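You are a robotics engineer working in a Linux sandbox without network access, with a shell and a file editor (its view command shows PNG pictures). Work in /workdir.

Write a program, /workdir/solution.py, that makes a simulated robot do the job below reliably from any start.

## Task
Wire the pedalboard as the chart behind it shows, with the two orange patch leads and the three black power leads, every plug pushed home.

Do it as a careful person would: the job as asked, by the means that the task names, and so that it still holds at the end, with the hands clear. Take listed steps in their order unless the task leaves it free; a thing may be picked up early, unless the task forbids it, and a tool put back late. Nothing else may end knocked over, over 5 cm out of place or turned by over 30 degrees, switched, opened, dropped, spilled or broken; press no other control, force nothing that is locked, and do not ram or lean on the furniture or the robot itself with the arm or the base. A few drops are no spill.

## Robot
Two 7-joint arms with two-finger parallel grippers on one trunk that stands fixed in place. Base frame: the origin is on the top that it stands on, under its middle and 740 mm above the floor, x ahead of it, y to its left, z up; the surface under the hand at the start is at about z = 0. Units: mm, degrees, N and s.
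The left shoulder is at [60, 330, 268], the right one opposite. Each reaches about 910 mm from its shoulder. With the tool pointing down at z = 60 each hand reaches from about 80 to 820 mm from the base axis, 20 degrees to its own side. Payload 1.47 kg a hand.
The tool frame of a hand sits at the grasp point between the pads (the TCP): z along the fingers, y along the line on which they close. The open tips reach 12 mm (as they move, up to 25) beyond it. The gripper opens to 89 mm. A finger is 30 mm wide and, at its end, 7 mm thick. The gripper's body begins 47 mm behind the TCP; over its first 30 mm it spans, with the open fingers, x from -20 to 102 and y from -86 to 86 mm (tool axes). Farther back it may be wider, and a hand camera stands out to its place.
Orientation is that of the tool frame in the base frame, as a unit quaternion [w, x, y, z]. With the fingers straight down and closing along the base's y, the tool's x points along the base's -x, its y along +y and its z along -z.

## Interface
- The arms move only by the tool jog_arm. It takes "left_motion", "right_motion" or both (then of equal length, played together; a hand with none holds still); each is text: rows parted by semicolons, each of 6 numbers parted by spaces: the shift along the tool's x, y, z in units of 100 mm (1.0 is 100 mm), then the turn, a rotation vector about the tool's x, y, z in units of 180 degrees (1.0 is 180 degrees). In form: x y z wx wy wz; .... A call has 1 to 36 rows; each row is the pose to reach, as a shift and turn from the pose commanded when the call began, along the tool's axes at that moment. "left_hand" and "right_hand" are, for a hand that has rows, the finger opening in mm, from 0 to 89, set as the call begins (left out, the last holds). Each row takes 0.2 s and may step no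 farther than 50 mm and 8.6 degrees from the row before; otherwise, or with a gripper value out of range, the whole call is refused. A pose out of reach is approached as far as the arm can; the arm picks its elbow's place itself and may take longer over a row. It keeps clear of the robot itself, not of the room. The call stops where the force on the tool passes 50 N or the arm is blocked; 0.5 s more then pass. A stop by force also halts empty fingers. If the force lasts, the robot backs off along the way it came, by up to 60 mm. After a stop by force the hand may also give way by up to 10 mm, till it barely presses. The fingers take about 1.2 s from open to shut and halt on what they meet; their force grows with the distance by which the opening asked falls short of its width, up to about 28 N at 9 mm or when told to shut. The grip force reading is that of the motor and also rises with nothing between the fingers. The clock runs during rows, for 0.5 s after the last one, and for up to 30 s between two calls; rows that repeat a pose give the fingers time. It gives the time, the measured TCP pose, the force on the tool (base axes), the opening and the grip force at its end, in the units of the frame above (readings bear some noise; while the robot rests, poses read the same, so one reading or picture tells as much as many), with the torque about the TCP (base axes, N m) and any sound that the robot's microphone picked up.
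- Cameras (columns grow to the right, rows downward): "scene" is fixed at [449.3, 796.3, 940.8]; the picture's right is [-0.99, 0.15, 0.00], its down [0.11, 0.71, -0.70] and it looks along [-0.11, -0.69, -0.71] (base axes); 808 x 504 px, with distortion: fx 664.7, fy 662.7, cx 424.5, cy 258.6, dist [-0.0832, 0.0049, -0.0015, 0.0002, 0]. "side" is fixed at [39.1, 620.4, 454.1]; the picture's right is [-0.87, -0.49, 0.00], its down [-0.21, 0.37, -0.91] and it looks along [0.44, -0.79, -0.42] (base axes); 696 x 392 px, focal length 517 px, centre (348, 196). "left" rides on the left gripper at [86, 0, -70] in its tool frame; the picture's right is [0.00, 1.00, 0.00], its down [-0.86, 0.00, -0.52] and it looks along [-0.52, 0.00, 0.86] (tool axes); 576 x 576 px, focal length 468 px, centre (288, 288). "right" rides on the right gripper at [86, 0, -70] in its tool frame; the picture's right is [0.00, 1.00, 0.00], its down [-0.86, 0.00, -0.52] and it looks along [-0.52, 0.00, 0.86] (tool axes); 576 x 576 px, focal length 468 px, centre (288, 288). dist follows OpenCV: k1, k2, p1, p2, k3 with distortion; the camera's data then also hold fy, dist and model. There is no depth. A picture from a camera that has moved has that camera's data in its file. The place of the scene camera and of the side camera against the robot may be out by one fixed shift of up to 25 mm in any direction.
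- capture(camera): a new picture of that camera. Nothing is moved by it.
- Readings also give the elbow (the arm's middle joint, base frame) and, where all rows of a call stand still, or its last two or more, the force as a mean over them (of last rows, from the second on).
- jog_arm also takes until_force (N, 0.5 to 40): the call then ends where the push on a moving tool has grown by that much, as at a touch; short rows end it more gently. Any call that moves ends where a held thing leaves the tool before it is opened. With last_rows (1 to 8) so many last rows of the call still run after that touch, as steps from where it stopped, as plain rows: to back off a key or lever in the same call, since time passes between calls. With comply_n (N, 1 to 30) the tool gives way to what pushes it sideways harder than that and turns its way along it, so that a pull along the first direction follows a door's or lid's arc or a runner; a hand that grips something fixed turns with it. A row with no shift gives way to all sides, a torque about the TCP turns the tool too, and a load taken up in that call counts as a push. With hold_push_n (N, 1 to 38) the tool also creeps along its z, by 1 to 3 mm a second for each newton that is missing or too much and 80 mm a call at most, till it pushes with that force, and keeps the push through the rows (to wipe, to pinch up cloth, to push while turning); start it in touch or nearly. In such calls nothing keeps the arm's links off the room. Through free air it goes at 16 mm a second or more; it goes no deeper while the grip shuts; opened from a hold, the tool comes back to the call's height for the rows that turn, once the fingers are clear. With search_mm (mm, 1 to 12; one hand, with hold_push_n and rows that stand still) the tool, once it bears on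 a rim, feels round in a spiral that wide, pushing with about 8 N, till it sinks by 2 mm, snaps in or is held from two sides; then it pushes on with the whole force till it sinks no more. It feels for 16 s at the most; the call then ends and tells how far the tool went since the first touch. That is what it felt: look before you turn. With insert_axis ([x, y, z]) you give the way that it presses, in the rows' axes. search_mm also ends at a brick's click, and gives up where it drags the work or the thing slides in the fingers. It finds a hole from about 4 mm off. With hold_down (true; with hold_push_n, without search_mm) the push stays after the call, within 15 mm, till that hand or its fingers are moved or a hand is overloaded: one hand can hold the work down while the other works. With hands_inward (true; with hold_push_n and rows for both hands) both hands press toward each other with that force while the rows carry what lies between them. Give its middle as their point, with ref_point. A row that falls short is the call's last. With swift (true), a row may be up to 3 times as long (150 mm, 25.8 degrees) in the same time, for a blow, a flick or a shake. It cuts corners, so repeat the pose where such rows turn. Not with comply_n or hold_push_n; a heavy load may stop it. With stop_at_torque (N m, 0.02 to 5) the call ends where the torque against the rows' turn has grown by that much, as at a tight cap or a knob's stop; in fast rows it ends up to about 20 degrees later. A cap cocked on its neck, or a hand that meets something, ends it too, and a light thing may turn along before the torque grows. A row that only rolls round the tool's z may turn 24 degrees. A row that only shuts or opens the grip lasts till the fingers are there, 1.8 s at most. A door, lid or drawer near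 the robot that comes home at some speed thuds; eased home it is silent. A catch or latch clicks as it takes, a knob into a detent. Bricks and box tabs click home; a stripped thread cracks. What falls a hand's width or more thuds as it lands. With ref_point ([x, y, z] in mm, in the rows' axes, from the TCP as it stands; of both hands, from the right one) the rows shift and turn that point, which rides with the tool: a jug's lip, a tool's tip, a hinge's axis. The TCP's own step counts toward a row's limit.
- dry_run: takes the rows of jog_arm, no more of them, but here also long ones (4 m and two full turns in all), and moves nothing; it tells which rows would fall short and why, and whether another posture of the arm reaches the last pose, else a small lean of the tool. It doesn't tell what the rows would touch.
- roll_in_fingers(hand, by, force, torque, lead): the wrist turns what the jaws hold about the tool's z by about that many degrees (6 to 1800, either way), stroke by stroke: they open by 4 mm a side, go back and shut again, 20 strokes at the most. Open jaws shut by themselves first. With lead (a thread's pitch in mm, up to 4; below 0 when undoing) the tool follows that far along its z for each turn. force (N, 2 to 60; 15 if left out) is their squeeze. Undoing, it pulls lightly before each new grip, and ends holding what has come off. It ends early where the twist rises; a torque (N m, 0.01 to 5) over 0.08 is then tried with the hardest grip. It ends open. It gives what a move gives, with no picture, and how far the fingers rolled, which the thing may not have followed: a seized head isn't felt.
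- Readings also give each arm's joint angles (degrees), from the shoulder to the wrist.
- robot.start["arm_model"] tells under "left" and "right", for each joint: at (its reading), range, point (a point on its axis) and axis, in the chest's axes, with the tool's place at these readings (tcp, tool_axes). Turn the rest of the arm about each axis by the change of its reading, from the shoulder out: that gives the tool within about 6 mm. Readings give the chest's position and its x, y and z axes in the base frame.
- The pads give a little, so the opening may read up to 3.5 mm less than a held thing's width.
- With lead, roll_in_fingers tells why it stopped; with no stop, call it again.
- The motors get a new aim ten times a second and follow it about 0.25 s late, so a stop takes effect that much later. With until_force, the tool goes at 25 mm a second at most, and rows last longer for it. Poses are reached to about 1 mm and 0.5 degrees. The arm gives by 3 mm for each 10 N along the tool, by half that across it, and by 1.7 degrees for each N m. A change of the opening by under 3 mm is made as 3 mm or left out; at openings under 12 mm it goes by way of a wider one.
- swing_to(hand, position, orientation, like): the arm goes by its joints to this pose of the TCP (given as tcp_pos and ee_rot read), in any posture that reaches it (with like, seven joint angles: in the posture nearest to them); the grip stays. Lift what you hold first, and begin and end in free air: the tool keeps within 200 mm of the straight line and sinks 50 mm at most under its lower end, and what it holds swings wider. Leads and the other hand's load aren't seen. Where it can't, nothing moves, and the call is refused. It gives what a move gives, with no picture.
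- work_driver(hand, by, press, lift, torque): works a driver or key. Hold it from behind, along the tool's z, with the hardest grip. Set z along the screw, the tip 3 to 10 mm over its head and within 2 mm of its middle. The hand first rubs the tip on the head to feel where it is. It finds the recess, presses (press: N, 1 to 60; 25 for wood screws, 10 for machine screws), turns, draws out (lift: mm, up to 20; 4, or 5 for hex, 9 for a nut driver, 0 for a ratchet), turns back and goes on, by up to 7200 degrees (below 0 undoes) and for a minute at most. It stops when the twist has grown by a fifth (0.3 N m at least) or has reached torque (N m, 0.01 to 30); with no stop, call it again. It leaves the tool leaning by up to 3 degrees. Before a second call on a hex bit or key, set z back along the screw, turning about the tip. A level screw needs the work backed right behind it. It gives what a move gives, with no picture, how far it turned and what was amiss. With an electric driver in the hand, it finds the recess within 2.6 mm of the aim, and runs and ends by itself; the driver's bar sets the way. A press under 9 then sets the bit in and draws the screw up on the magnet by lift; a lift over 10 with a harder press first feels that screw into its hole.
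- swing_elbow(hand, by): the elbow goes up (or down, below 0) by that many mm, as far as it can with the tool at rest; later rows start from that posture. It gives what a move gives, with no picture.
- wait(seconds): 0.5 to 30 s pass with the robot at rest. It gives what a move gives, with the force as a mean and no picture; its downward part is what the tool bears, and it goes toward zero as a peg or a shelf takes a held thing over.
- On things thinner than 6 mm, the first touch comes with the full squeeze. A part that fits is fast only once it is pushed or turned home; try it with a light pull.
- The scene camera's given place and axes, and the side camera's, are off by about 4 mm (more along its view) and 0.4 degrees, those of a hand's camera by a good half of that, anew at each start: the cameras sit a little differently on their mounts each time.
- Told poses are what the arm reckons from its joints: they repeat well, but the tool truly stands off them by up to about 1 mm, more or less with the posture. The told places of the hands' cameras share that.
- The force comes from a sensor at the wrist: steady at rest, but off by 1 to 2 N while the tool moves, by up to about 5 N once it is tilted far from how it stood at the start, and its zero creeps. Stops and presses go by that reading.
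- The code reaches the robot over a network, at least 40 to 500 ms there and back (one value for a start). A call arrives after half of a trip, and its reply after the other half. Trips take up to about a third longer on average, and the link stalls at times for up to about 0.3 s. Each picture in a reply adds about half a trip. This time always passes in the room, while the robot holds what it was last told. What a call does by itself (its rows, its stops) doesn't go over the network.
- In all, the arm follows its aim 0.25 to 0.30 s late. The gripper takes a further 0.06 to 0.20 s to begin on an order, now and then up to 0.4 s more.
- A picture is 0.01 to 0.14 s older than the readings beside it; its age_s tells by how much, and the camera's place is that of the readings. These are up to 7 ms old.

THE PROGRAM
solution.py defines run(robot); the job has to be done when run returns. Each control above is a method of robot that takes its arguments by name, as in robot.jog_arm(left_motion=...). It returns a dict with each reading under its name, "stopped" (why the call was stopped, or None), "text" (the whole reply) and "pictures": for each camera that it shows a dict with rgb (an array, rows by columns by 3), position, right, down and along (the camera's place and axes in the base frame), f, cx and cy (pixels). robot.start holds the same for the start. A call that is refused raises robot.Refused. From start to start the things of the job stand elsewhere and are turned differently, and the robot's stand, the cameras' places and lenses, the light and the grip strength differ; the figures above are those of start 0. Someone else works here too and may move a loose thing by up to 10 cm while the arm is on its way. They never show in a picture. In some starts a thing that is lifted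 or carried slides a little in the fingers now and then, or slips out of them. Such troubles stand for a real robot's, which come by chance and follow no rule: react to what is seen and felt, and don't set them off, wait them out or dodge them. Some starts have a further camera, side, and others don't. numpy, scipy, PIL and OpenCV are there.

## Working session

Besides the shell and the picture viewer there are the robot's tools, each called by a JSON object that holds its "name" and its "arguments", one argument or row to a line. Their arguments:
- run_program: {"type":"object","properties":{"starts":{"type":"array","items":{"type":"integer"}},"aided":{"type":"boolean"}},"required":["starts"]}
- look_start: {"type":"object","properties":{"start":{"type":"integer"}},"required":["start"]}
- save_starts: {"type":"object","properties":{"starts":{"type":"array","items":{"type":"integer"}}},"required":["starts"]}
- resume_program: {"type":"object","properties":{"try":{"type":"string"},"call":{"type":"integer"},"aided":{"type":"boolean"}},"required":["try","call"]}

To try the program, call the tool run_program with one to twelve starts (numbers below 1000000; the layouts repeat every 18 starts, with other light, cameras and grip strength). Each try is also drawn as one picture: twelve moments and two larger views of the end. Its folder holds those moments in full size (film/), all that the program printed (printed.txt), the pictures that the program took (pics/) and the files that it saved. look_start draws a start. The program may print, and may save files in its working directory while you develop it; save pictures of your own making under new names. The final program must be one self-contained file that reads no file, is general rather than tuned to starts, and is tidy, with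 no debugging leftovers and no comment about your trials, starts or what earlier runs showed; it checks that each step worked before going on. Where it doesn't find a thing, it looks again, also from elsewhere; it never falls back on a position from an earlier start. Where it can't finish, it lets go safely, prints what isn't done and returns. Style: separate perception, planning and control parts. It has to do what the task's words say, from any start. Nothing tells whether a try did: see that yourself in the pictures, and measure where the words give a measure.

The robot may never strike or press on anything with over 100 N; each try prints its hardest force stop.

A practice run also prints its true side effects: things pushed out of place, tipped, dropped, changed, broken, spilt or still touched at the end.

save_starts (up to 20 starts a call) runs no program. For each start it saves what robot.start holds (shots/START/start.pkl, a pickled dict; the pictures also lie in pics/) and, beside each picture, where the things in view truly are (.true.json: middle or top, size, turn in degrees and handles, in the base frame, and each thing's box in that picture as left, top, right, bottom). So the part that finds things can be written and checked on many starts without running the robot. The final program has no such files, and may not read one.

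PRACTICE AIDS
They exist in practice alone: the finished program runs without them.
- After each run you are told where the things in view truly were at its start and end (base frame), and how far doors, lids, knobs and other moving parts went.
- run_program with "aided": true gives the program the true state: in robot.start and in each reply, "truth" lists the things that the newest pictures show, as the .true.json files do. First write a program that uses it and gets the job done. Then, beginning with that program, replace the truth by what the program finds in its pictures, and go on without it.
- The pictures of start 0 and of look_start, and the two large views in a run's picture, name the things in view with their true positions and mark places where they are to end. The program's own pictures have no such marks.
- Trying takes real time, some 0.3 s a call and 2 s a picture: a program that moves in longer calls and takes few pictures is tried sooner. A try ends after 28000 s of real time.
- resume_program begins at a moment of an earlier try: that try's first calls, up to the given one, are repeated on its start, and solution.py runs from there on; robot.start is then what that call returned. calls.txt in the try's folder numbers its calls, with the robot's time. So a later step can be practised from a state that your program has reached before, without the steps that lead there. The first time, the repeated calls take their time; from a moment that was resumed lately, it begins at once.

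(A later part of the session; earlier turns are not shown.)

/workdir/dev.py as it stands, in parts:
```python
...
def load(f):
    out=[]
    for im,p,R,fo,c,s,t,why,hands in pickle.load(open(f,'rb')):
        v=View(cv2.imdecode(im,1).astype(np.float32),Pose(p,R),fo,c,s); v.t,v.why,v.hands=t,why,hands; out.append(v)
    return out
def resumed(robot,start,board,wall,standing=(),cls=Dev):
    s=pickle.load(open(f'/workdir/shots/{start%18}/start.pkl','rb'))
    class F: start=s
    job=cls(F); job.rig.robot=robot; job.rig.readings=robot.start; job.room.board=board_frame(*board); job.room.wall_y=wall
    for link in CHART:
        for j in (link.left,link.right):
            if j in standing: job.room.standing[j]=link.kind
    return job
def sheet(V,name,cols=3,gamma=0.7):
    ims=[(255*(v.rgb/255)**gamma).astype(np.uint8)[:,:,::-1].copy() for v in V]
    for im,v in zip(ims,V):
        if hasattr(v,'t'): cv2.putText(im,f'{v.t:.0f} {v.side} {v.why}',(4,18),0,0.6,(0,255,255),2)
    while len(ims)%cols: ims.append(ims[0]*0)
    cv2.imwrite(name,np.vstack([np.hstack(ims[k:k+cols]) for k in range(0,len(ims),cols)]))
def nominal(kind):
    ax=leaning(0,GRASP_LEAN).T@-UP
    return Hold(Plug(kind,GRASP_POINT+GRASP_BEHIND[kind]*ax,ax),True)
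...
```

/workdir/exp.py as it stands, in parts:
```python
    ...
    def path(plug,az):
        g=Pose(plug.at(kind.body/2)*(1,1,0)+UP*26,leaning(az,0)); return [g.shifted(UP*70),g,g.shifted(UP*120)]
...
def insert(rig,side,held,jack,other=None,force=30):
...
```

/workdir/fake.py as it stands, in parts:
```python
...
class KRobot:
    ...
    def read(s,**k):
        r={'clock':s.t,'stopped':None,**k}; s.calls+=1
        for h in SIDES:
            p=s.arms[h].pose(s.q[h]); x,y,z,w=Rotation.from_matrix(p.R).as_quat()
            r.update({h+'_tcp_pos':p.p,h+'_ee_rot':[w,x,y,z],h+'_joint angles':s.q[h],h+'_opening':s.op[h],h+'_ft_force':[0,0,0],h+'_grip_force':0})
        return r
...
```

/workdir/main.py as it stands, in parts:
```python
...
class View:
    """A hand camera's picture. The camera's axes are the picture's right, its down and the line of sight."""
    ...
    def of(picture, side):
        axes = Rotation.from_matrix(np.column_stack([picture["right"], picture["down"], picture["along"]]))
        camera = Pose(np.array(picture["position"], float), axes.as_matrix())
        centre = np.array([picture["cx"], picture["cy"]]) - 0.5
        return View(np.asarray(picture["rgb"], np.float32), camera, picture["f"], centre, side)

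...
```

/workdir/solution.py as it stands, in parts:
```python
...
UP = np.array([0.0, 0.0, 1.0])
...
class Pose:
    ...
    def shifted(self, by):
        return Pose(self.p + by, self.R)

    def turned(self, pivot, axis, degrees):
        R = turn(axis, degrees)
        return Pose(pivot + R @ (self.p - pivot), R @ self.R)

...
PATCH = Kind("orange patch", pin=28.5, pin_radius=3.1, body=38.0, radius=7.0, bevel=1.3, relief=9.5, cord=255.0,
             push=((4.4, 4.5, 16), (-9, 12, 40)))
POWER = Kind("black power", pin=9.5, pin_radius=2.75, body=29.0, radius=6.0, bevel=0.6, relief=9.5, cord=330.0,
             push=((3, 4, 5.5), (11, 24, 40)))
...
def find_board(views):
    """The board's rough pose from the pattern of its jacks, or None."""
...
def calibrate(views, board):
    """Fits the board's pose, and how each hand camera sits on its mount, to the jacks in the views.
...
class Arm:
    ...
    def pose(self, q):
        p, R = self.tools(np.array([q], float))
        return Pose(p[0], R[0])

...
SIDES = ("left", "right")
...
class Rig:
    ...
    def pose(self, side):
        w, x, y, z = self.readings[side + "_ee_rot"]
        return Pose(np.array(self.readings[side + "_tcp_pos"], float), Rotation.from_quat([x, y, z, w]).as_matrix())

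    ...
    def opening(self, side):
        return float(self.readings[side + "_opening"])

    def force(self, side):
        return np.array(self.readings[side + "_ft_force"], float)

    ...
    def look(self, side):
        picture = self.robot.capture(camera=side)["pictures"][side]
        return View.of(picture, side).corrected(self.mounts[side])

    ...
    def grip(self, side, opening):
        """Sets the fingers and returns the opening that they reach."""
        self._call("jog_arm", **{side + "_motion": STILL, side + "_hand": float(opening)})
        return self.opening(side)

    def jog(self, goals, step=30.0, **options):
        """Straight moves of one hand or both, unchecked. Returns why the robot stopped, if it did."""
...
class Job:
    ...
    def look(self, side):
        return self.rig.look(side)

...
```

View /workdir/runs/037_start50/film.png

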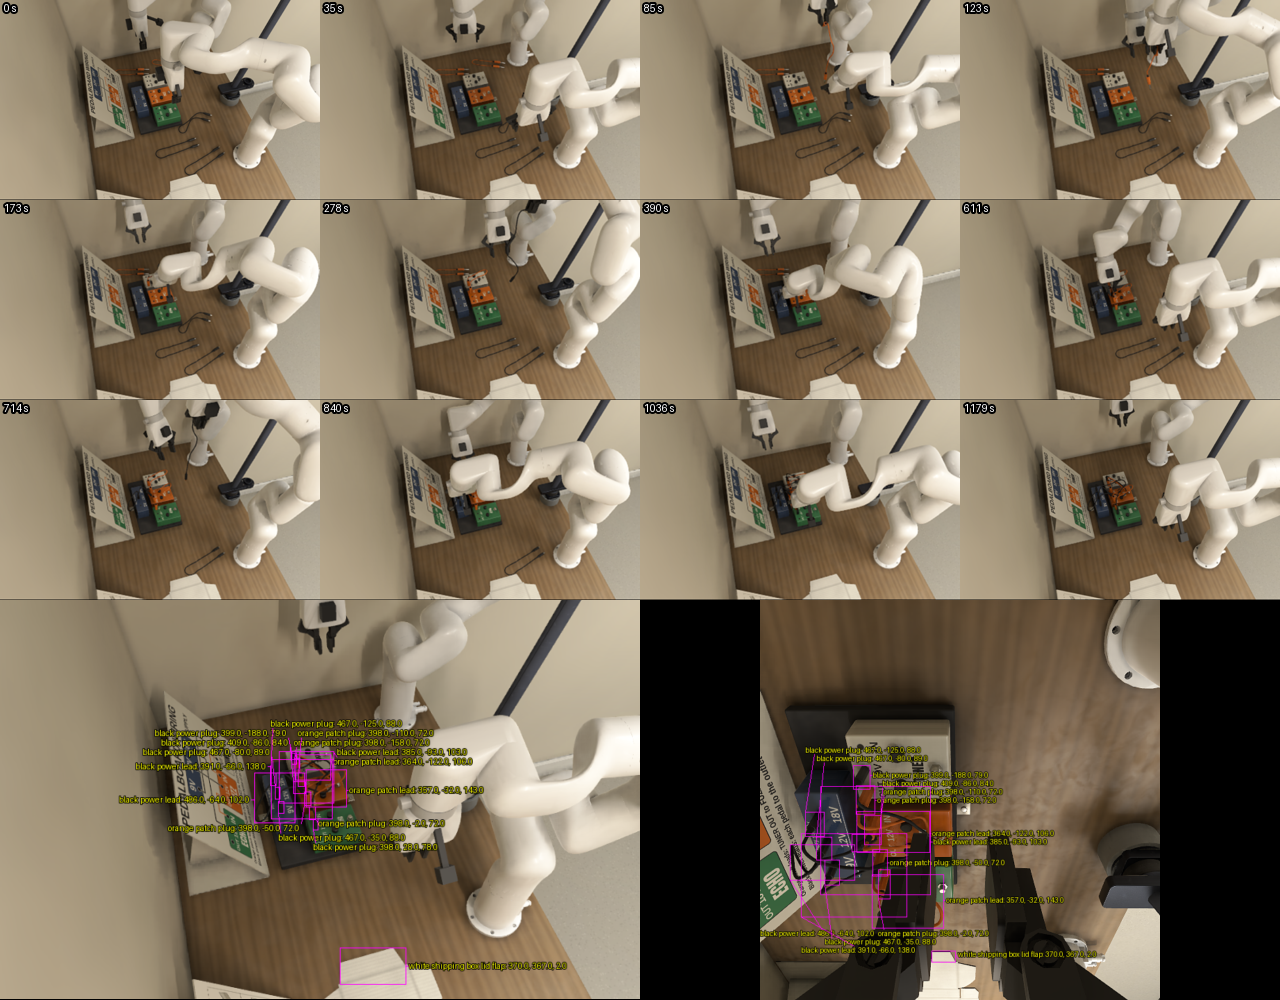

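```bash
cd /workdir; cat dev.py; cat exp_step.py; cat exp.json; cat ed.py; cat lg.sh
```

```text
import sys,pickle,time,traceback; sys.path.insert(0,'/workdir')
from main import *
import main
np.set_printoptions(precision=1,suppress=True,linewidth=200)
def things(r):
    t=r.get('truth'); t=t['things'] if isinstance(t,dict) else t
    return t or []
class Dev(Job):
    saved=None
    def look(self,side):
        v=super().look(side); self.saved=self.saved or []
        self.saved.append((cv2.imencode('.png',v.rgb.astype(np.uint8))[1],v.camera.p,v.camera.R,v.focal,v.centre,v.side,self.rig.readings['clock'],sys._getframe(1).f_code.co_name,
                           {s:(self.rig.pose(s).p,self.rig.pose(s).R,self.rig.opening(s),(self.holds[s].plug.front,self.holds[s].plug.axis) if s in self.holds else None) for s in SIDES}))
        return v
    def audit(self,label,only=None):
        if 'truth' not in self.rig.readings and 'truth' not in self.rig.robot.start: return
        T=[t for t in things(self.rig.robot.capture(camera='scene')) if 'plug' in t['name']]
        for s,h in self.holds.items():
            pose=self.rig.pose(s); k=h.plug.kind; c=h.plug.at(k.length/2-k.pin)
            if not T or only not in (None,s): continue
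            t=min(T,key=lambda t:np.linalg.norm(pose.into(t['centre'])-c))
            self.say(f"  [{label}] {s} in-hand error {pose.into(t['centre'])-c} tilt {t['tilt']} vs {angle_between(h.plug.carried_by(pose).axis,-UP):.0f} opening {self.rig.opening(s)}")
    def shut_on(self,side,plug):
        ok=super().shut_on(side,plug); self.say(f'  shut {ok} score {plug.score:.2f} tilt {angle_between(plug.axis,-UP):.0f} opening {self.rig.opening(side)}'); return ok
    def __init__(self,robot):
        super().__init__(robot); rig=self.rig; call=rig._call; rig.n=0; self.calls=[]
        def logged(name,**k):
            self.calls.append((name,k,rig.readings['clock'],rig.state()))
            try: r=call(name,**k)
            except Trouble as e:
                self.say(f"    REFUSED {str(e)[:160]} {k.get('hand')} {rig.posture(k['hand']) if 'hand' in k else ''} -> {np.array(k.get('like',0))} at {np.array(k.get('position',0))}"); raise
            rig.n+=1; heard=rig.readings.get('heard')
            if ('insert_axis' in k or r or heard) and not (k.get('until_force')==5 and 'as much as' in str(r)) and not (heard=='snap' and not r): self.say(f"    {sys._getframe(2).f_code.co_name}/{sys._getframe(3).f_code.co_name}: {str(r)[:90]} heard {heard}")
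            return r
        rig._call=logged
    def examine(self,side):
        ok=super().examine(side); p=self.holds[side].plug
        self.say(f"  examine {side} {ok} slide {(p.front-GRASP_POINT)@p.axis-GRASP_BEHIND[p.kind]:.1f} tilt {math.degrees(math.atan2(p.axis[0],p.axis[2]))-GRASP_LEAN:.1f}"); return ok
    def twirl(self,side,angles):
        a=self.rig.pose(side); super().twirl(side,angles); self.say(f'  twirl wanted {angles[0]} did {a.gap(self.rig.pose(side))[1]:.0f}')
    def hang(self,side):
        super().hang(side)
        if not self.holds[side].upright: self.audit('hung')
    def slide_up(self,*a,**k):
        super().slide_up(*a,**k); self.audit('over',a[0])
    def press_in(self,side,place,idle,most):
        rig=self.rig; nudge=rig.jog; tr=[]
        def note(): tr.append(f'{self.depth(side,place):.0f}:{(rig.force(side)-idle)[2]:.0f}')
        def n(*a,**k): r=nudge(*a,**k); note(); return r
        rig.jog=n; note()
        try: super().press_in(side,place,idle,most)
        finally: del rig.jog
        self.say(f"  press {side} {'snap' in rig.sounds} {' '.join(tr)} miss {self.holds[side].plug.carried_by(rig.pose(side)).front-place}")
    def plug_in(self,side,jack):
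        super().plug_in(side,jack); (len(self.holds) or 'truth' not in self.rig.robot.start or leads(self,'done'))
def run(robot,cls=Dev):
    job=cls(robot)
    hp=main.hanging_plug
    def hanging(views,kind,near,reach):
        p=hp(views,kind,near,reach); job.say(f'  hanging off {p.at(kind.body/2)-near} tilt {angle_between(p.axis,-UP):.0f} score {p.score:.2f}'); return p
    main.hanging_plug=hanging
    lp=main.lying_plugs; rp=main.refine_plug
    def lying(view,kind,room):
        P=lp(view,kind,room); job.say('  lying '+' '.join(f'{p.front[0]:.0f},{p.front[1]:.0f}:{p.score:.2f}' for p in P)); return P
    main.lying_plugs=lying
    def refine(views,plug,*a):
        p=rp(views,plug,*a)
        if sys._getframe(1).f_code.co_name=='pick_plug': job.say(f'  close {p.front} moved {np.linalg.norm(p.front-plug.front):.1f} score {p.score:.2f} way {sys._getframe(1).f_locals["way"]}')
        return p
    main.refine_plug=refine
    try: job.run()
    except Exception: traceback.print_exc(limit=-3,file=sys.stdout)
    finally:
        print('standing',len(job.room.standing)); print('_ '+'          '*400); pickle.dump(job.saved,open('views.pkl','wb')); pickle.dump(job.calls,open('calls.pkl','wb'))
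def load(f):
    out=[]
    for im,p,R,fo,c,s,t,why,hands in pickle.load(open(f,'rb')):
        v=View(cv2.imdecode(im,1).astype(np.float32),Pose(p,R),fo,c,s); v.t,v.why,v.hands=t,why,hands; out.append(v)
    return out
def resumed(robot,start,board,wall,standing=(),cls=Dev):
    s=pickle.load(open(f'/workdir/shots/{start%18}/start.pkl','rb'))
    class F: start=s
    job=cls(F); job.rig.robot=robot; job.rig.readings=robot.start; job.room.board=board_frame(*board); job.room.wall_y=wall
    for link in CHART:
        for j in (link.left,link.right):
            if j in standing: job.room.standing[j]=link.kind
    return job
def sheet(V,name,cols=3,gamma=0.7):
    ims=[(255*(v.rgb/255)**gamma).astype(np.uint8)[:,:,::-1].copy() for v in V]
    for im,v in zip(ims,V):
        if hasattr(v,'t'): cv2.putText(im,f'{v.t:.0f} {v.side} {v.why}',(4,18),0,0.6,(0,255,255),2)
    while len(ims)%cols: ims.append(ims[0]*0)
    cv2.imwrite(name,np.vstack([np.hstack(ims[k:k+cols]) for k in range(0,len(ims),cols)]))
def nominal(kind):
    ax=leaning(0,GRASP_LEAN).T@-UP
    return Hold(Plug(kind,GRASP_POINT+GRASP_BEHIND[kind]*ax,ax),True)
def leads(job,label):
    T=things(job.rig.robot.capture(camera='scene')); job.say(f"  [{label}] "+str([(t['name'][:1],job.room.board.into(t['centre']).round().tolist()) for t in T if 'lead' in t['name'] and t['centre'][2]>40]))
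def restore(robot,run,t,standing=(),cls=Dev):
    """A job as it stood in an earlier run just after time t (holds from the last view before t)."""
    V=load(f'/workdir/runs/{run}/views.pkl'); start=int(run.split('start')[1])
    first=min(v.t for v in V if v.why=='pick_plug'); S=[v for v in V if v.t<first and v.why=='look_from'][:6]
    job=resumed(robot,start,(0,0,0,0),-486,standing,cls)
    job.room.board,job.rig.mounts,_=calibrate(S,find_board(S))
    for s,(p,R,op,h) in [v for v in V if v.t<=t][-1].hands.items():
        if h is not None and robot.start[s+'_opening']<15: job.holds[s]=Hold(Plug(PATCH if op>12.8 else POWER,*h),True)
    return job
see('held')
rig.grip(side,21); see('opened',('right',))
go((0,-30,48)); see('up')
go((0,0,20)); rig.grip(side,50); see('wide',('right',))
{"run":"029_start32","t":575,"standing":["TUNER OUT","FUZZ IN","supply 12V","FUZZ 12V","FUZZ OUT"]}
def sub(f,a,b):
    s=open(f).read(); assert s.count(a)==1,(f,a,s.count(a)); open(f,'w').write(s.replace(a,b))
def between(f,a,b,new):
    s=open(f).read(); i=s.index(a); j=s.index(b,i); open(f,'w').write(s[:i]+new+s[j:])
# compact log: lg.sh RUN
for d in runs/$1_start*; do echo "== $d"; cut -c1-${2:-170} $d/printed.txt | grep -v '^_' | grep -v -E 'examine .* True|hanging off|shut True|has a plug|has taken up|\[over\]|\[hung\]|\[done\]| lying |  close |twirl wanted|is plugged|board is at' | uniq | head -${3:-40}; done
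```

```bash
cd /workdir; ls runs/037_start50/pics | tr '\n' ' '; echo; cat runs/037_start50/pics/$(ls runs/037_start50/pics | grep json | sed -n 20p); echo; grep -n capture runs/037_start50/calls.txt | awk '{printf "%s:%s ", NR, $2}'; echo; cat exp.py; cat devlib.py | head -60
```

```text
000_left.json 000_left.png 000_right.json 000_right.png 000_scene.json 000_scene.png 000_side.json 000_side.png 011_left.json 011_left.png 013_left.json 013_left.png 017_left.json 017_left.png 023_right.json 023_right.png 025_right.json 025_right.png 027_right.json 027_right.png 034_right.json 034_right.png 039_right.json 039_right.png 054_left.json 054_left.png 055_left.json 055_left.png 056_left.json 056_left.png 059_left.json 059_left.png 060_left.json 060_left.png 061_left.json 061_left.png 064_left.json 064_left.png 066_left.json 066_left.png 073_left.json 073_left.png 075_left.json 075_left.png 090_right.json 090_right.png 091_right.json 091_right.png 092_right.json 092_right.png 095_right.json 095_right.png 097_right.json 097_right.png 104_right.json 104_right.png 107_right.json 107_right.png 109_left.json 109_left.png 110_right.json 110_right.png 113_right.json 113_right.png 142_left.json 142_left.png 175_left.json 175_left.png 180_left.json 180_left.png 193_right.json 193_right.png 194_right.json 194_right.png 195_right.json 195_right.png 198_right.json 198_right.png 200_right.json 200_right.png 206_right.json 206_right.png 207_right.json 207_right.png 208_right.json 208_right.png 211_right.json 211_right.png 213_right.json 213_right.png 219_right.json 219_right.png 221_right.json 221_right.png 232_left.json 232_left.png 233_left.json 233_left.png 234_left.json 234_left.png 237_left.json 237_left.png 239_left.json 239_left.png 245_left.json 245_left.png 246_left.json 246_left.png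 247_left.json 247_left.png 250_left.json 250_left.png 252_left.json 252_left.png 257_left.json 257_left.png 259_left.json 259_left.png 261_left.json 261_left.png 262_right.json 262_right.png 266_right.json 266_right.png 285_left.json 285_left.png 312_right.json 312_right.png 316_right.json 316_right.png 328_left.json 328_left.png 329_left.json 329_left.png 330_left.json 330_left.png 332_left.json 332_left.png 333_left.json 333_left.png 334_left.json 334_left.png 338_left.json 338_left.png 340_left.json 340_left.png 345_left.json 345_left.png 347_left.json 347_left.png 359_right.json 359_right.png 360_right.json 360_right.png 361_right.json 361_right.png 364_right.json 364_right.png 366_right.json 366_right.png 371_right.json 371_right.png 373_right.json 373_right.png 375_left.json 375_left.png 376_right.json 376_right.png 379_right.json 379_right.png 424_left.json 424_left.png 517_left.json 517_left.png 521_left.json 521_left.png 533_right.json 533_right.png 534_right.json 534_right.png 535_right.json 535_right.png 538_right.json 538_right.png 540_right.json 540_right.png 543_right.json 543_right.png 545_right.json 545_right.png 555_left.json 555_left.png 556_left.json 556_left.png 557_left.json 557_left.png 560_left.json 560_left.png 562_left.json 562_left.png 567_left.json 567_left.png 569_left.json 569_left.png 571_left.json 571_left.png 572_right.json 572_right.png 575_left.json 575_left.png 599_right.json 599_right.png 626_left.json 626_left.png 628_left.json 628_left.png 631_left.json 631_left.png 636_right.json 636_right.png 638_right.json 638_right.png 640_right.json 640_right.png 645_left.json 645_left.png 650_left.json 650_left.png 661_right.json 661_right.png 662_right.json 662_right.png 663_right.json 663_right.png 666_right.json 666_right.png 668_right.json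 668_right.png 673_right.json 673_right.png 675_right.json 675_right.png 685_left.json 685_left.png 686_left.json 686_left.png 687_left.json 687_left.png 690_left.json 690_left.png 692_left.json 692_left.png 697_left.json 697_left.png 699_left.json 699_left.png 701_left.json 701_left.png 702_right.json 702_right.png 705_right.json 705_right.png 729_left.json 729_left.png 
{"position": [250.9, 218.0, 330.9], "right": [1.0, -0.0017, -0.0014], "down": [0.0003, -0.555, 0.8318], "along": [-0.0021, -0.8318, -0.555], "f": 467.6, "cx": 288.0, "cy": 288.0, "age_s": 0.114}
1:18.5 2:19.9 3:22.8 4:29.2 5:30.6 6:33.0 7:41.8 8:48.8 9:73.6 10:73.7 11:73.8 12:80.4 13:80.5 14:80.6 15:83.8 16:85.4 17:91.7 18:93.9 19:116.5 20:116.5 21:116.6 22:119.5 23:121.0 24:128.4 25:130.7 26:132.6 27:132.7 28:137.2 29:172.6 30:216.1 31:223.7 32:250.2 33:250.2 34:250.3 35:254.2 36:255.7 37:273.0 38:273.1 39:273.2 40:276.9 41:278.4 42:285.0 43:287.3 44:310.0 45:310.1 46:310.2 47:313.3 48:315.0 49:330.9 50:331.0 51:331.1 52:334.3 53:335.9 54:342.1 55:344.3 56:347.7 57:347.8 58:353.0 59:379.8 60:417.5 61:424.0 62:449.6 63:449.7 64:449.8 65:456.4 66:456.5 67:456.6 68:459.8 69:461.5 70:467.8 71:469.9 72:492.5 73:492.6 74:492.6 75:495.5 76:497.0 77:503.2 78:505.4 79:508.2 80:508.3 81:513.2 82:564.3 83:690.1 84:697.6 85:723.0 86:723.1 87:723.2 88:726.1 89:727.6 90:732.1 91:734.4 92:756.3 93:756.4 94:756.5 95:759.6 96:761.2 97:767.6 98:769.8 99:771.9 100:772.0 101:776.4 102:810.8 103:857.8 104:860.0 105:863.4 106:869.7 107:871.9 108:874.7 109:880.1 110:887.5 111:913.5 112:913.5 113:913.6 114:916.7 115:918.3 116:924.5 117:926.7 118:948.5 119:948.6 120:948.7 121:951.8 122:953.4 123:960.2 124:962.4 125:964.5 126:964.6 127:969.0 128:1003.8 
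import sys,pickle,time; sys.path.insert(0,'/workdir')
from main import *
np.set_printoptions(precision=1,suppress=True,linewidth=200)
def dump(name,V): pickle.dump([(v.rgb.astype(np.uint8),v.camera.p,v.camera.R,v.focal,v.centre,v.side) for v in V],open(name+'.pkl','wb'))
def truth(r,word='plug'):
    t=r.get('truth'); t=t['things'] if isinstance(t,dict) else t
    return [(x['name'][:6],np.array(x['centre']),x.get('yaw'),x.get('tilt')) for x in (t or []) if word in x['name']]
def note(rig,*a): print(f"[{rig.readings['clock']:.0f}]",*a)
def snap(rig,c): return rig.robot.capture(camera=c)
S={'right':1,'left':-1}
def known2(robot):
    rig=Rig(robot); rig.room.board=board_frame(397.7,-80.6,64.2,0.15); rig.room.wall_y=-487
    rig.mounts={'left':np.array([0.45,2.47,-4.65,0.13,-0.05,0.07]),'right':np.array([2.12,1.76,-2.56,-0.02,0.09,-0.1])}
    return rig
GRASP=np.array([-8,0,14.]); LEAN=30
def below(kind): return 26 if kind is POWER else 33
def pick(rig,side,plug):
    kind=plug.kind; az=azimuth_of(-plug.axis)
    def path(plug,az):
        g=Pose(plug.at(kind.body/2)*(1,1,0)+UP*26,leaning(az,0)); return [g.shifted(UP*70),g,g.shifted(UP*120)]
    rig.grip(side,30)
    k=rig.travel(side,[path(plug,az),path(plug,az+180)],fine=True); note(rig,'way round',k)
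    v=rig.look(side); plug=refine_plug([v],plug,(3,3,0),(.08,.08,0),(3,2,1)); note(rig,'close',plug.front,azimuth_of(plug.axis),plug.score,rig.posture(side)); dump(f'close{int(rig.readings["clock"])}',[v])
    P=path(plug,azimuth_of(-plug.axis)+180*k)
    rig.glide(side,P[1].shifted(UP*14)); print(rig.jog({side:P[1]},until_force=5),rig.pose(side).p)
    note(rig,'grip',rig.grip(side,0)); dump(f'held{int(rig.readings["clock"])}',[rig.look(side)])
    return plug.seen_from(rig.pose(side))
def take(rig,side,kind,near):
    phi=90*S[side]; V=[]
    rig.grip(side,60)
    rig.room.hanging=(near-UP*60,near+UP*300)
    for d in (-28,28,0):
        rig.travel(side,[[Pose.placing(GRASP,near-(110 if d else 95)*heading(phi+d)+UP*35,leaning(phi+d,25))]],wrist=1)
        V.append(rig.look(side))
    V.append(rig.look(OTHER[side])); dump(f'hang{int(rig.readings["clock"])}',V)
    plug=hanging_plug(V[:3],kind,near,45); note(rig,'hanging',plug.at(kind.length/2-kind.pin),plug.axis*57.3,plug.score,'expected',near)
    print([t for t in truth(snap(rig,'scene')) if t[1][2]>60])
    R=turn_onto(-UP,plug.axis)@leaning(phi,LEAN); g=Pose.placing(GRASP,plug.at(below(kind)),R)
    rig.room.hanging=None
    rig.glide(side,g.shifted(-50*heading(phi))); rig.glide(side,g,step=10); rig.settle(side,g)
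    V=[rig.look(side)]
    note(rig,'grip',rig.grip(side,0)); V.append(rig.look(side)); dump(f'took{int(rig.readings["clock"])}',V)
    p=plug.seen_from(rig.pose(side)); p.front[1]=0; p.axis[1]=0
    return p
def hang_point(held,pose):
    p=held.carried_by(pose); kind=p.kind; e=-p.axis; bend=math.radians(angle_between(e,-UP)); lam=30
    return p.at(kind.body+kind.relief)+unit(e*(1,1,0))*2*lam*math.sin(bend/2)-UP*(kind.cord+kind.relief+kind.body/2-2*lam*(1-math.cos(bend/2)))
def holding(held,R,H):
    return Pose(H-hang_point(held,Pose(np.zeros(3),R)),R)
def both_upright(rig,X,held,H):
    Y=OTHER[X]; kind=held.kind; s=S[X]
    rig.glide(X,rig.pose(X).shifted(UP*(kind.cord+150)))
    opts=[holding(held,leaning(az,lean),H) for az,lean in (((s*90,30),) if held.axis[0]>0 else ((s*90,40),(s*120,40)))]
    k=rig.travel(X,[[o] for o in opts],wrist=1,keep=lambda p,R:(p[:,2]>kind.cord+140)&(R[:,2,2]<-0.7))
    py=take(rig,Y,kind,H); snap(rig,'scene')
    hy=holding(py,leaning(-s*90,15),H); print('hold',hy.p)
    far=np.array([0,s*1.,0])
    x0=rig.pose(X); mid=(x0.p[2]+rig.pose(Y).p[2])/2
    rig.glide_both({Y:[Pose(H*(1,1,0)+far*70+UP*(mid+20),leaning(-s*90,30)),hy],
                    X:[Pose(H*(1,1,0)-far*40+UP*(mid+50),x0.R),Pose(H*(1,1,0)-far*50+UP*(hy.p[2]-110),x0.R)]})
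    snap(rig,'scene'); note(rig,'swapped',rig.force('left'),rig.force('right'))
    rig.grip(X,60); snap(rig,'scene')
    rig.glide(X,rig.pose(X).shifted(-far*70+UP*10)); snap(rig,'scene')
    px=take(rig,X,kind,H); snap(rig,'scene')
    P={X:px,Y:py}
    goal={h:[upright(P[h],h,H+np.array([0,-S[h]*60,20]))] for h in SIDES}
    rig.glide_both(goal); snap(rig,'scene'); dump(f'both{int(rig.readings["clock"])}',[rig.look(h) for h in SIDES])
    return P
def upright(held,side,front,yaw=0):
    R=leaning(90*S[side]+yaw,LEAN); R=turn_onto(R@held.axis,-UP)@R
    return Pose.placing(held.front,front,R)
def insert(rig,side,held,jack,other=None,force=30):
    b=rig.room.board; J=b.out(JACKS[jack]); kind=held.kind
    g=upright(held,side,J+UP*(kind.pin+5)); rig.glide(side,g,step=15); rig.settle(side,g)
    dump(f'over{int(rig.readings["clock"])}',[rig.look(h) for h in SIDES]); snap(rig,'scene')
    r=rig.robot.jog_arm(**{side+'_motion':'; '.join(['0 0 0 0 0 0']*3)},hold_push_n=force,search_mm=6,insert_axis=held.axis.tolist()); rig.readings=r
    print([l for l in r['text'].split('\n') if not l.startswith(('left_','right_','chest'))],[k for k in r if not k.startswith(('left_','right_','chest'))]); note(rig,jack,'front off',held.carried_by(rig.pose(side)).front-J,rig.force(side),rig.opening(side))
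    print([t for t in truth(snap(rig,'scene')) if t[1][2]>60],J)
    dump(f'in{int(rig.readings["clock"])}',[rig.look(h) for h in SIDES])
    rig.grip(side,2*kind.radius+6); note(rig,'open',rig.force(side))
    rig.room.standing[jack]=kind
    print(rig.jog({side:rig.pose(side).shifted(UP*60-25*heading(90*S[side]))},until_force=6)); snap(rig,'scene')
def plug_in(rig,P,jacks,first):
    b=rig.room.board; kind=P[first].kind; second=OTHER[first]
    J={h:b.out(JACKS[jacks[h]]) for h in SIDES}; mid=(J['left']+J['right'])/2
    over={h:J[h].copy() for h in SIDES}
    over[second][1]=max(abs(J[first][1]-J[second][1]),100)*-S[second]+J[first][1]
    rig.glide_both({h:[upright(P[h],h,over[h]*(1,1,0)+UP*270),upright(P[h],h,over[h]+UP*(kind.pin+(40 if h==first else 90)))] for h in SIDES})
    insert(rig,first,P[first],jacks[first])
    rig.glide(first,rig.pose(first).shifted(UP*110-70*heading(90*S[first])))
    rig.glide(second,upright(P[second],second,J[second]+UP*(kind.pin+50)))
    insert(rig,second,P[second],jacks[second])
    rig.glide(second,rig.pose(second).shifted(UP*110-70*heading(90*S[second]))); snap(rig,'scene')
def park(rig,side):
    rig.travel(side,[[Pose(np.array([280,-S[side]*300,340.]),leaning(S[side]*az,10))] for az in (90,120)],wrist=1)
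FLIP=np.diag([-1.,-1,1])
def hang_truth(rig,label):
    r=snap(rig,'scene'); r2=snap(rig,'scene'); note(rig,label,[(t[1],t[2],t[3]) for t in truth(r)+truth(r2) if 60<t[1][2]<345])
def take2(rig,side,kind,near,wait=12):
    phi=90*S[side]; V=[]
    rig.grip(side,60)
    rig.room.hanging=(near-UP*60,near+UP*300)
    for d in (-28,28,0):
        rig.travel(side,[[Pose.placing(GRASP,near-(115 if d else 100)*heading(phi+d)+UP*50,leaning(phi+d,25))]],wrist=1)
        if not V: rig.wait(wait)
        V.append(rig.look(side))
    V.append(rig.look(OTHER[side])); dump(f'hang{int(rig.readings["clock"])}',V)
    plug=hanging_plug(V[:3],kind,near,45); note(rig,'hanging',plug.at(kind.length/2-kind.pin),plug.axis*57.3,plug.score,'expected',near)
    hang_truth(rig,'truth')
    R=turn_onto(-UP,plug.axis)@leaning(phi,LEAN); g=Pose.placing(GRASP,plug.at(below(kind)),R)
    rig.room.hanging=None
    rig.glide(side,g.shifted(-50*heading(phi))); rig.glide(side,g,step=10); rig.settle(side,g)
    V=[rig.look(side)]
    note(rig,'grip',rig.grip(side,0)); V.append(rig.look(side)); dump(f'took{int(rig.readings["clock"])}',V)
    p=plug.seen_from(rig.pose(side)); p.front[1]=0; p.axis[1]=0
    return p
def first_half(rig,X,held,H):
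    Y=OTHER[X]; kind=held.kind; s=S[X]
    F=FLIP if held.axis[0]<0 else np.eye(3)
    rig.glide(X,rig.pose(X).shifted(UP*(kind.cord+130)))
    rig.travel(X,[[holding(held,leaning(s*90,lean)@F,H)] for lean in (15,30)],keep=lambda p,R:(p[:,2]>kind.cord+120)&(R[:,2,2]<-0.7))
    return take2(rig,Y,kind,H)
def swap(rig,X,held,py,H,lean):
    Y=OTHER[X]; kind=held.kind; s=S[X]
    F=FLIP if held.axis[0]<0 else np.eye(3)
    hy=holding(py,leaning(-s*90,10),H); far=np.array([0,s*1.,0])
    x0=rig.pose(X); mid=(x0.p[2]+rig.pose(Y).p[2])/2
    xe=Pose.placing(held.at(kind.body/2),H-far*25+UP*25,leaning(s*90,lean)@F)
    rig.glide_both({Y:[Pose(H*(1,1,0)+far*70+UP*(mid),leaning(-s*90,30)),hy],
                    X:[Pose(H*(1,1,0)-far*100+UP*(mid),leaning(s*90,30)@F),xe]})
    snap(rig,'scene'); note(rig,'swapped',rig.force('left'),rig.force('right'),rig.posture(X),hy.p)
import numpy as np, cv2, pickle, json, math
from scipy.spatial.transform import Rotation as Rot, Slerp
np.set_printoptions(precision=2, suppress=True, linewidth=160)
def unit(v):
    v=np.asarray(v,float); return v/np.linalg.norm(v)
def q2R(q): return Rot.from_quat([q[1],q[2],q[3],q[0]]).as_matrix()
def R2q(R):
    x,y,z,w=Rot.from_matrix(R).as_quat(); return [float(w),float(x),float(y),float(z)]
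def rot(axis,deg): return Rot.from_rotvec(unit(axis)*np.radians(deg)).as_matrix()
DOWN=np.diag([-1.,1,-1])
def frame(z,xhint):
    z=unit(z); x=unit(np.asarray(xhint,float)-z*np.dot(xhint,z)); return np.column_stack([x,np.cross(z,x),z])
CAM_P=np.array([86.,0,-70]); CAM_R=np.column_stack([[0,1,0],[-0.8565,0,-0.5162],[-0.5162,0,0.8565]])
def cam_pose(pos,along,down):
    a=unit(along); d=unit(np.asarray(down,float)-a*np.dot(down,a)); r=np.cross(d,a)
    R=np.column_stack([r,d,a])@np.linalg.inv(CAM_R)
    R=Rot.from_matrix(R).as_matrix()
    return np.asarray(pos,float)-R@CAM_P,R
class Dev:
    def __init__(s,robot):
        s.r=robot; s.last=robot.start; s.n=0
    def pose(s,h): return np.array(s.last[h+'_tcp_pos'],float), q2R(s.last[h+'_ee_rot'])
    def upd(s,r):
        if 'left_tcp_pos' in r: s.last=r
        return r
    def rows(s,h,p,R,step=45,astep=8):
        p0,R0=s.pose(h)
        d=R0.T@(np.asarray(p,float)-p0); w=Rot.from_matrix(R0.T@R).as_rotvec()
        n=max(1,math.ceil(np.linalg.norm(d)/step),math.ceil(np.degrees(np.linalg.norm(w))/astep))
        return '; '.join(' '.join(f'{v:.5f}' for v in np.r_[d*k/n/100,w*k/n/np.pi]) for k in range(1,n+1))
    def move(s,h,p,R,step=45,astep=8,grip=None,**kw):
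        a={h+'_motion':s.rows(h,p,R,step,astep)}
        if grip is not None: a[h+'_hand']=grip
        r=s.upd(s.r.jog_arm(**a,**kw))
        p1,R1=s.pose(h)
        print(h,'t',r['clock'],'to',np.asarray(p,float),'err',p1-p,'ang %.1f'%np.degrees(np.linalg.norm(Rot.from_matrix(R1.T@R).as_rotvec())),'F',r[h+'_ft_force'],'op',r[h+'_opening'],'stop',r['stopped'],'q',r[h+'_joint angles'],list(r['pictures']))
        return r
    def grip(s,h,w,n=1):
        r=s.upd(s.r.jog_arm(**{h+'_motion':'; '.join(['0 0 0 0 0 0']*n),h+'_hand':w}))
        print(h,'grip',w,'->',r[h+'_opening'],r[h+'_grip_force'],'F',r[h+'_ft_force'],r['stopped'],'t',r['clock']); return r
    def swing(s,h,p,R,like=None):
        kw={} if like is None else {'like':[float(v) for v in like]}
        r=s.upd(s.r.swing_to(hand=h,position=[float(v) for v in p],orientation=R2q(R),**kw))
        print(h,'swing t',r['clock'],np.asarray(p,float),'err',s.pose(h)[0]-p,r['stopped'],r[h+'_joint angles']); return r
    def snap(s,c,name):
        r=s.upd(s.r.capture(camera=c))
        d={k:v for k,v in r.items() if k!='pictures'}; d['pic']=r['pictures'][c]; d['state']={k:v for k,v in s.last.items() if k!='pictures'}
        pickle.dump(d,open(name+'.pkl','wb')); cv2.imwrite(name+'.png',r['pictures'][c]['rgb'][:,:,::-1])
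        return r
def ray(pic,u,v):
    return unit(pic['along']+pic['right']*(u-pic['cx'])/pic['f']+pic['down']*(v-pic['cy'])/pic['f'])
def onz(pic,u,v,z):
    r=ray(pic,u,v); return pic['position']+r*(z-pic['position'][2])/r[2]
def tri(obs):
    A=np.zeros((3,3)); b=np.zeros(3)
    for pic,u,v in obs:
        r=ray(pic,u,v); M=np.eye(3)-np.outer(r,r); A+=M; b+=M@pic['position']
    return np.linalg.solve(A,b)
def proj(pic,P):
    d=np.asarray(P,float)-pic['position']; z=d@pic['along']
```

```bash
cd /workdir; cat > picv.py <<'E'
import json,glob,os
from dev import *
def pic(run,name):
    f=f'/workdir/runs/{run}/pics/{name}'; d=json.load(open(f+'.json')); d['rgb']=cv2.imread(f+'.png')[:,:,::-1]
    v=View.of(d,name.split('_')[1]); v.t=int(name.split('_')[0]); v.why=run; return v
def pics(run):
    return [os.path.basename(f)[:-4] for f in sorted(glob.glob(f'/workdir/runs/{run}/pics/*.png')) if 'left' in f or 'right' in f]
E
python3 - <<'E'
from picv import *
r='037_start50'
sheet([pic(r,n) for n in ('175_left','180_left','261_left','262_right','379_right','424_left')],'tmp_a.png')
sheet([pic(r,n) for n in ('626_left','628_left','631_left','636_right','638_right','640_right')],'tmp_b.png')
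E
```

```text
(no output)
```

View /workdir/tmp_a.png

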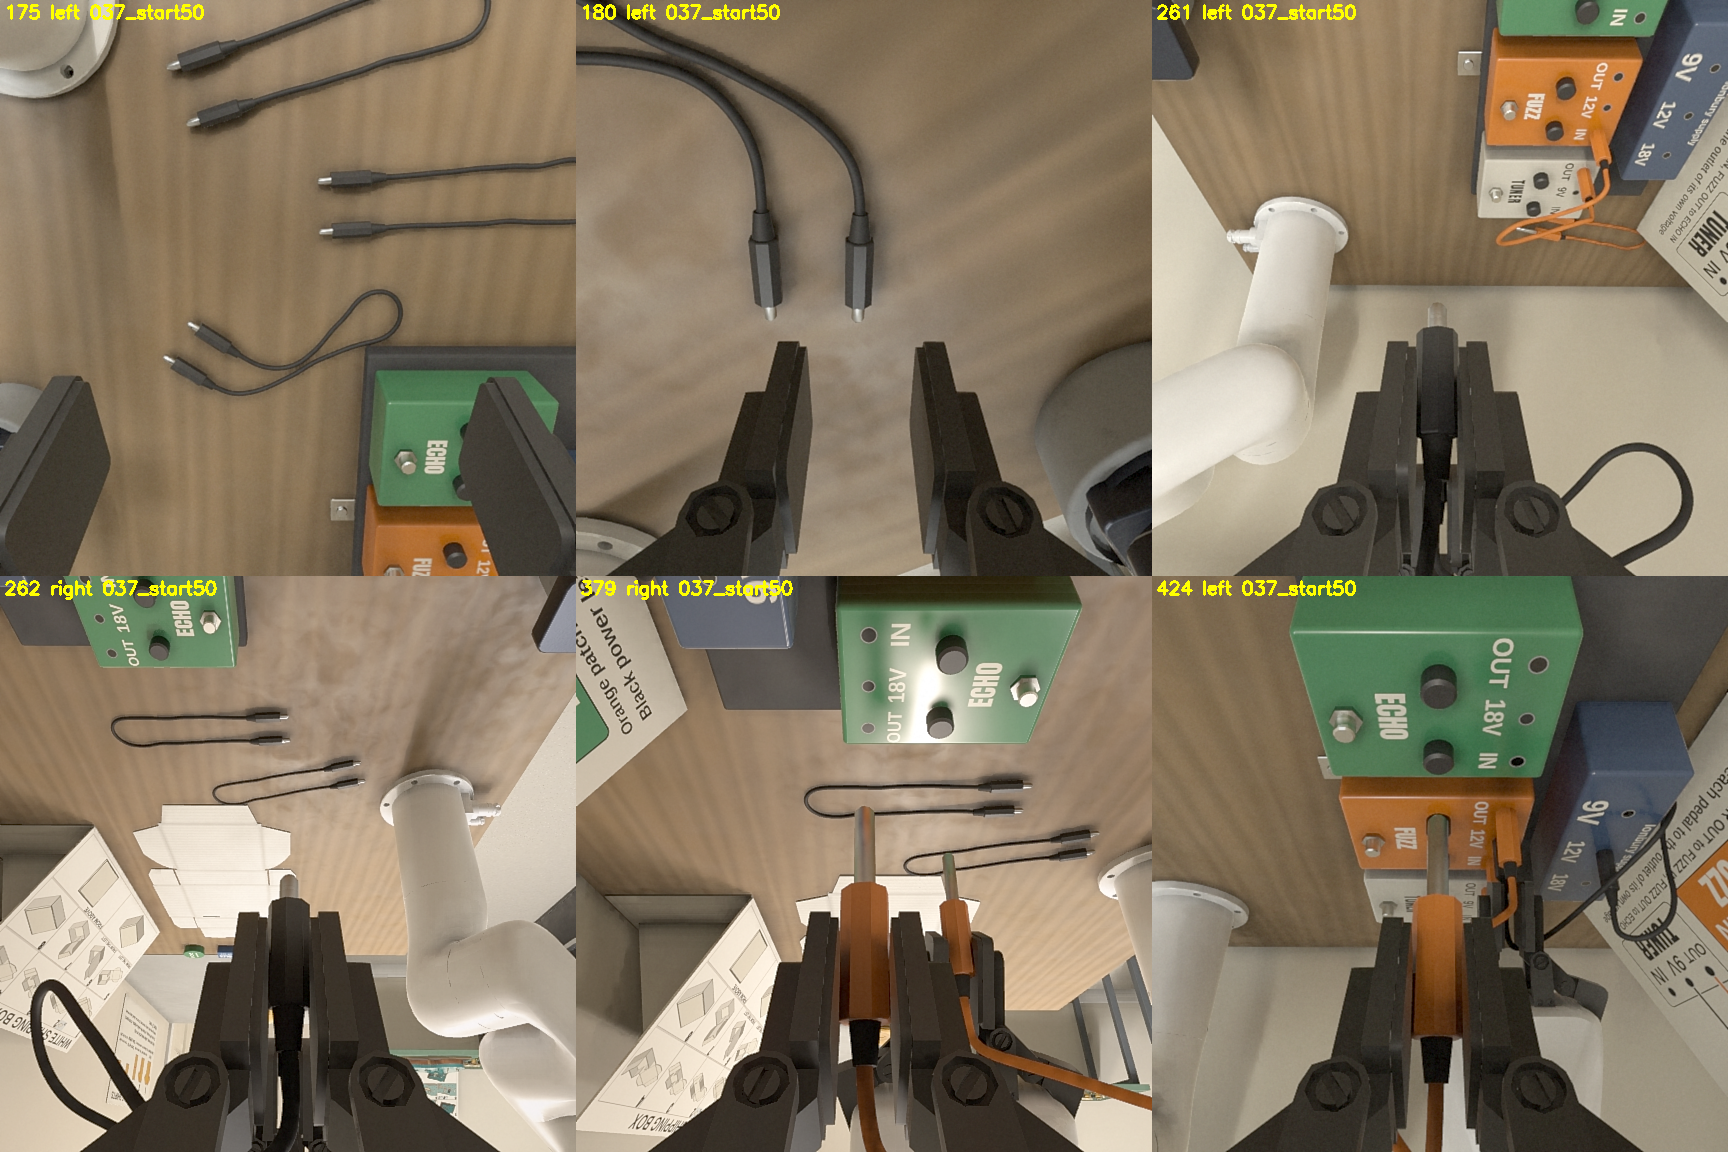

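View /workdir/tmp_b.png

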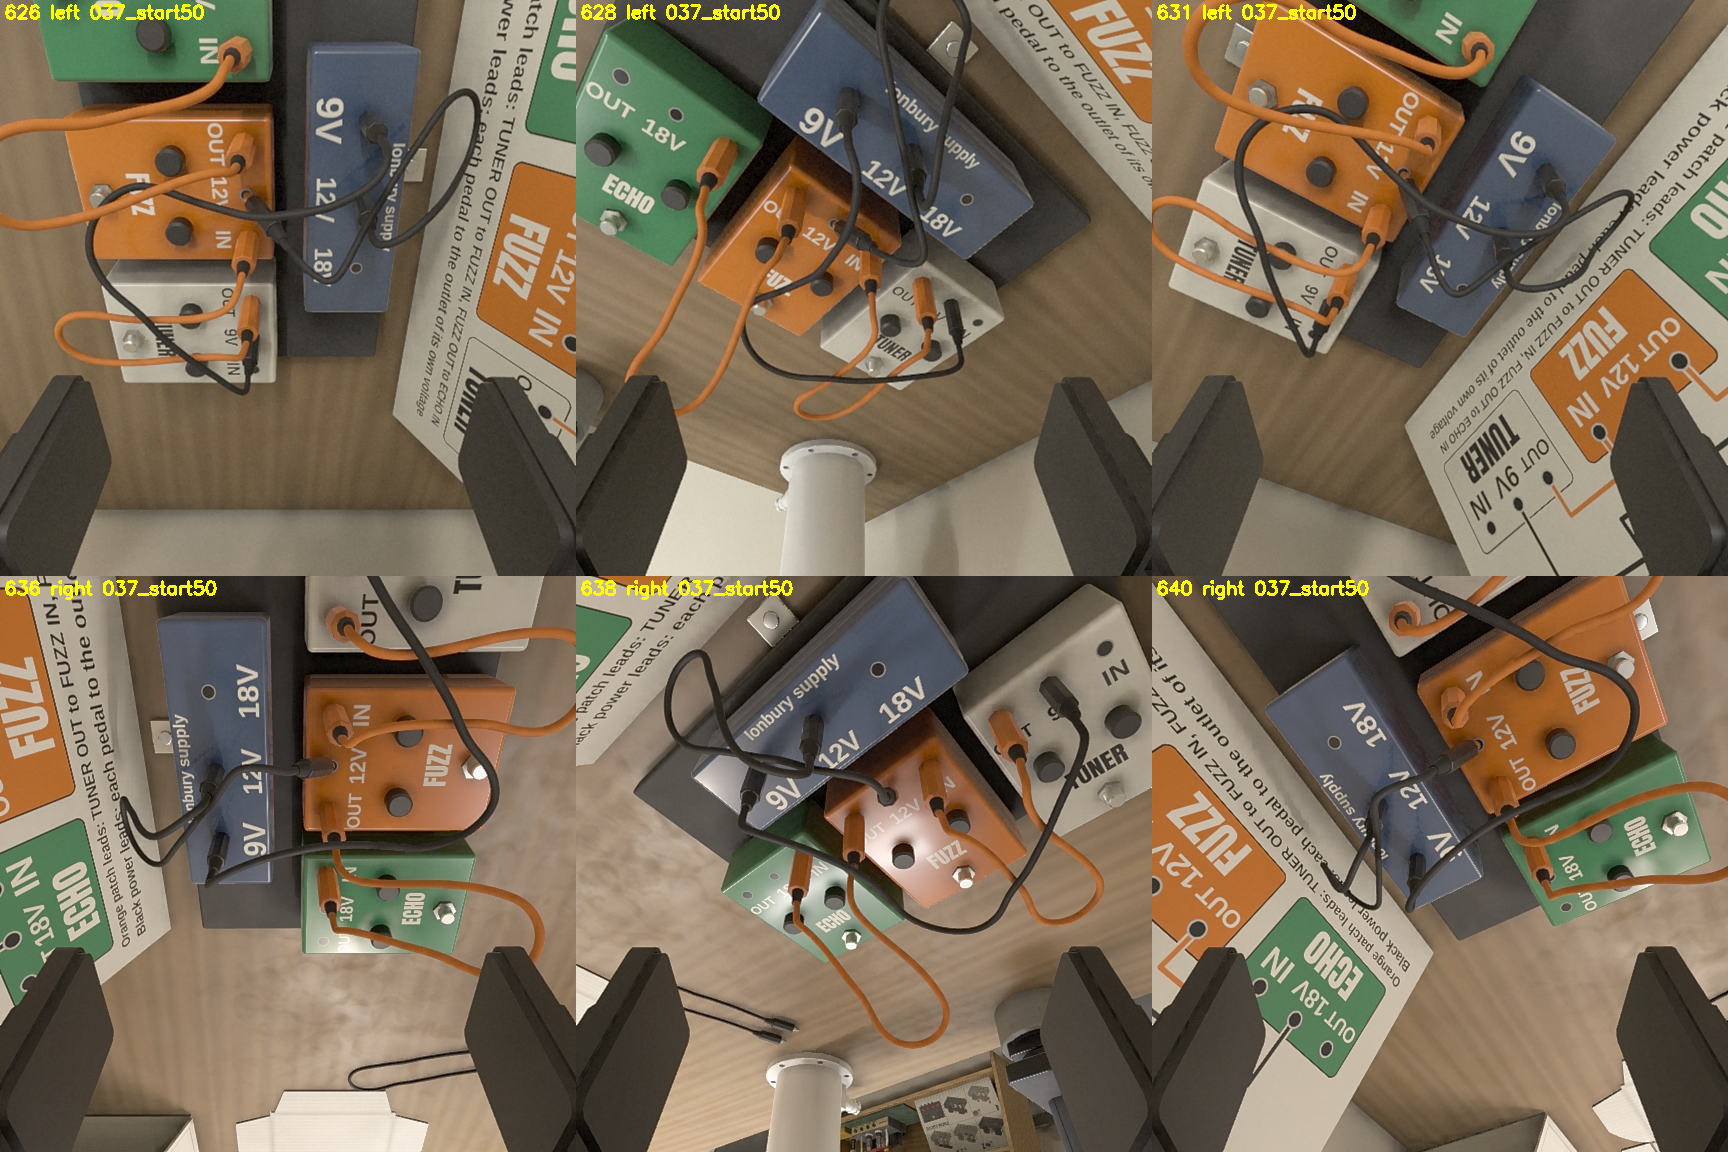

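```bash
cd /workdir; cat >> picv.py <<'E'
def restore2(robot,run,standing=(),cls=Dev):
    start=int(run.split('start')[1]); S=[pic(run,n) for n in pics(run)[2:8]]
    job=resumed(robot,start,(0,0,0,0),-486,standing,cls)
    job.room.board,job.rig.mounts,_=calibrate(S,find_board(S))
    for s in SIDES:
        op=robot.start[s+'_opening']
        if op<15: job.holds[s]=nominal(PATCH if op>12.8 else POWER)
    return job
E
cat > sol_exp.py <<'E'
import sys; sys.path.insert(0,'/workdir')
from picv import *
def run(robot):
    cfg=json.load(open('/workdir/exp.json'))
    job=restore2(robot,cfg['run'],cfg['standing']); rig=job.rig; side='right'; start=rig.pose(side); idle=rig.force(side); V=[]
    def see(label,sides=('right','left')):
        for s in sides:
            v=job.look(s); v.t=rig.readings['clock']; v.why=label; V.append(v)
    def go(d,pitch=0,yaw=0,force=6):
        g=start.turned(start.p,(1,0,0),-pitch).turned(start.p,UP,yaw).shifted(np.array(d,float))
        r=rig.jog({side:g},until_force=force); print(d,pitch,yaw,'->',rig.pose(side).p-start.p,'F',rig.force(side)-idle,'STOP' if r else '',rig.sounds); return r
    try: exec(open('/workdir/exp_step.py').read(),{**globals(),**locals()})
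    finally:
        if V: sheet(V,'/workdir/tmp_a.png')
E
cp sol_exp.py solution.py
echo '{"run":"037_start50","standing":["TUNER OUT","FUZZ IN","supply 12V","FUZZ 12V","FUZZ OUT"]}' > exp.json
cat > exp_step.py <<'E'
print(start.p,idle,rig.opening('right'),rig.pose('left').p)
see('held')
rig.grip(side,21); see('opened',('right',))
go((0,-30,48)); see('up')
go((0,-12,22)); see('back',('right',))
E
```

```text
(no output)
```

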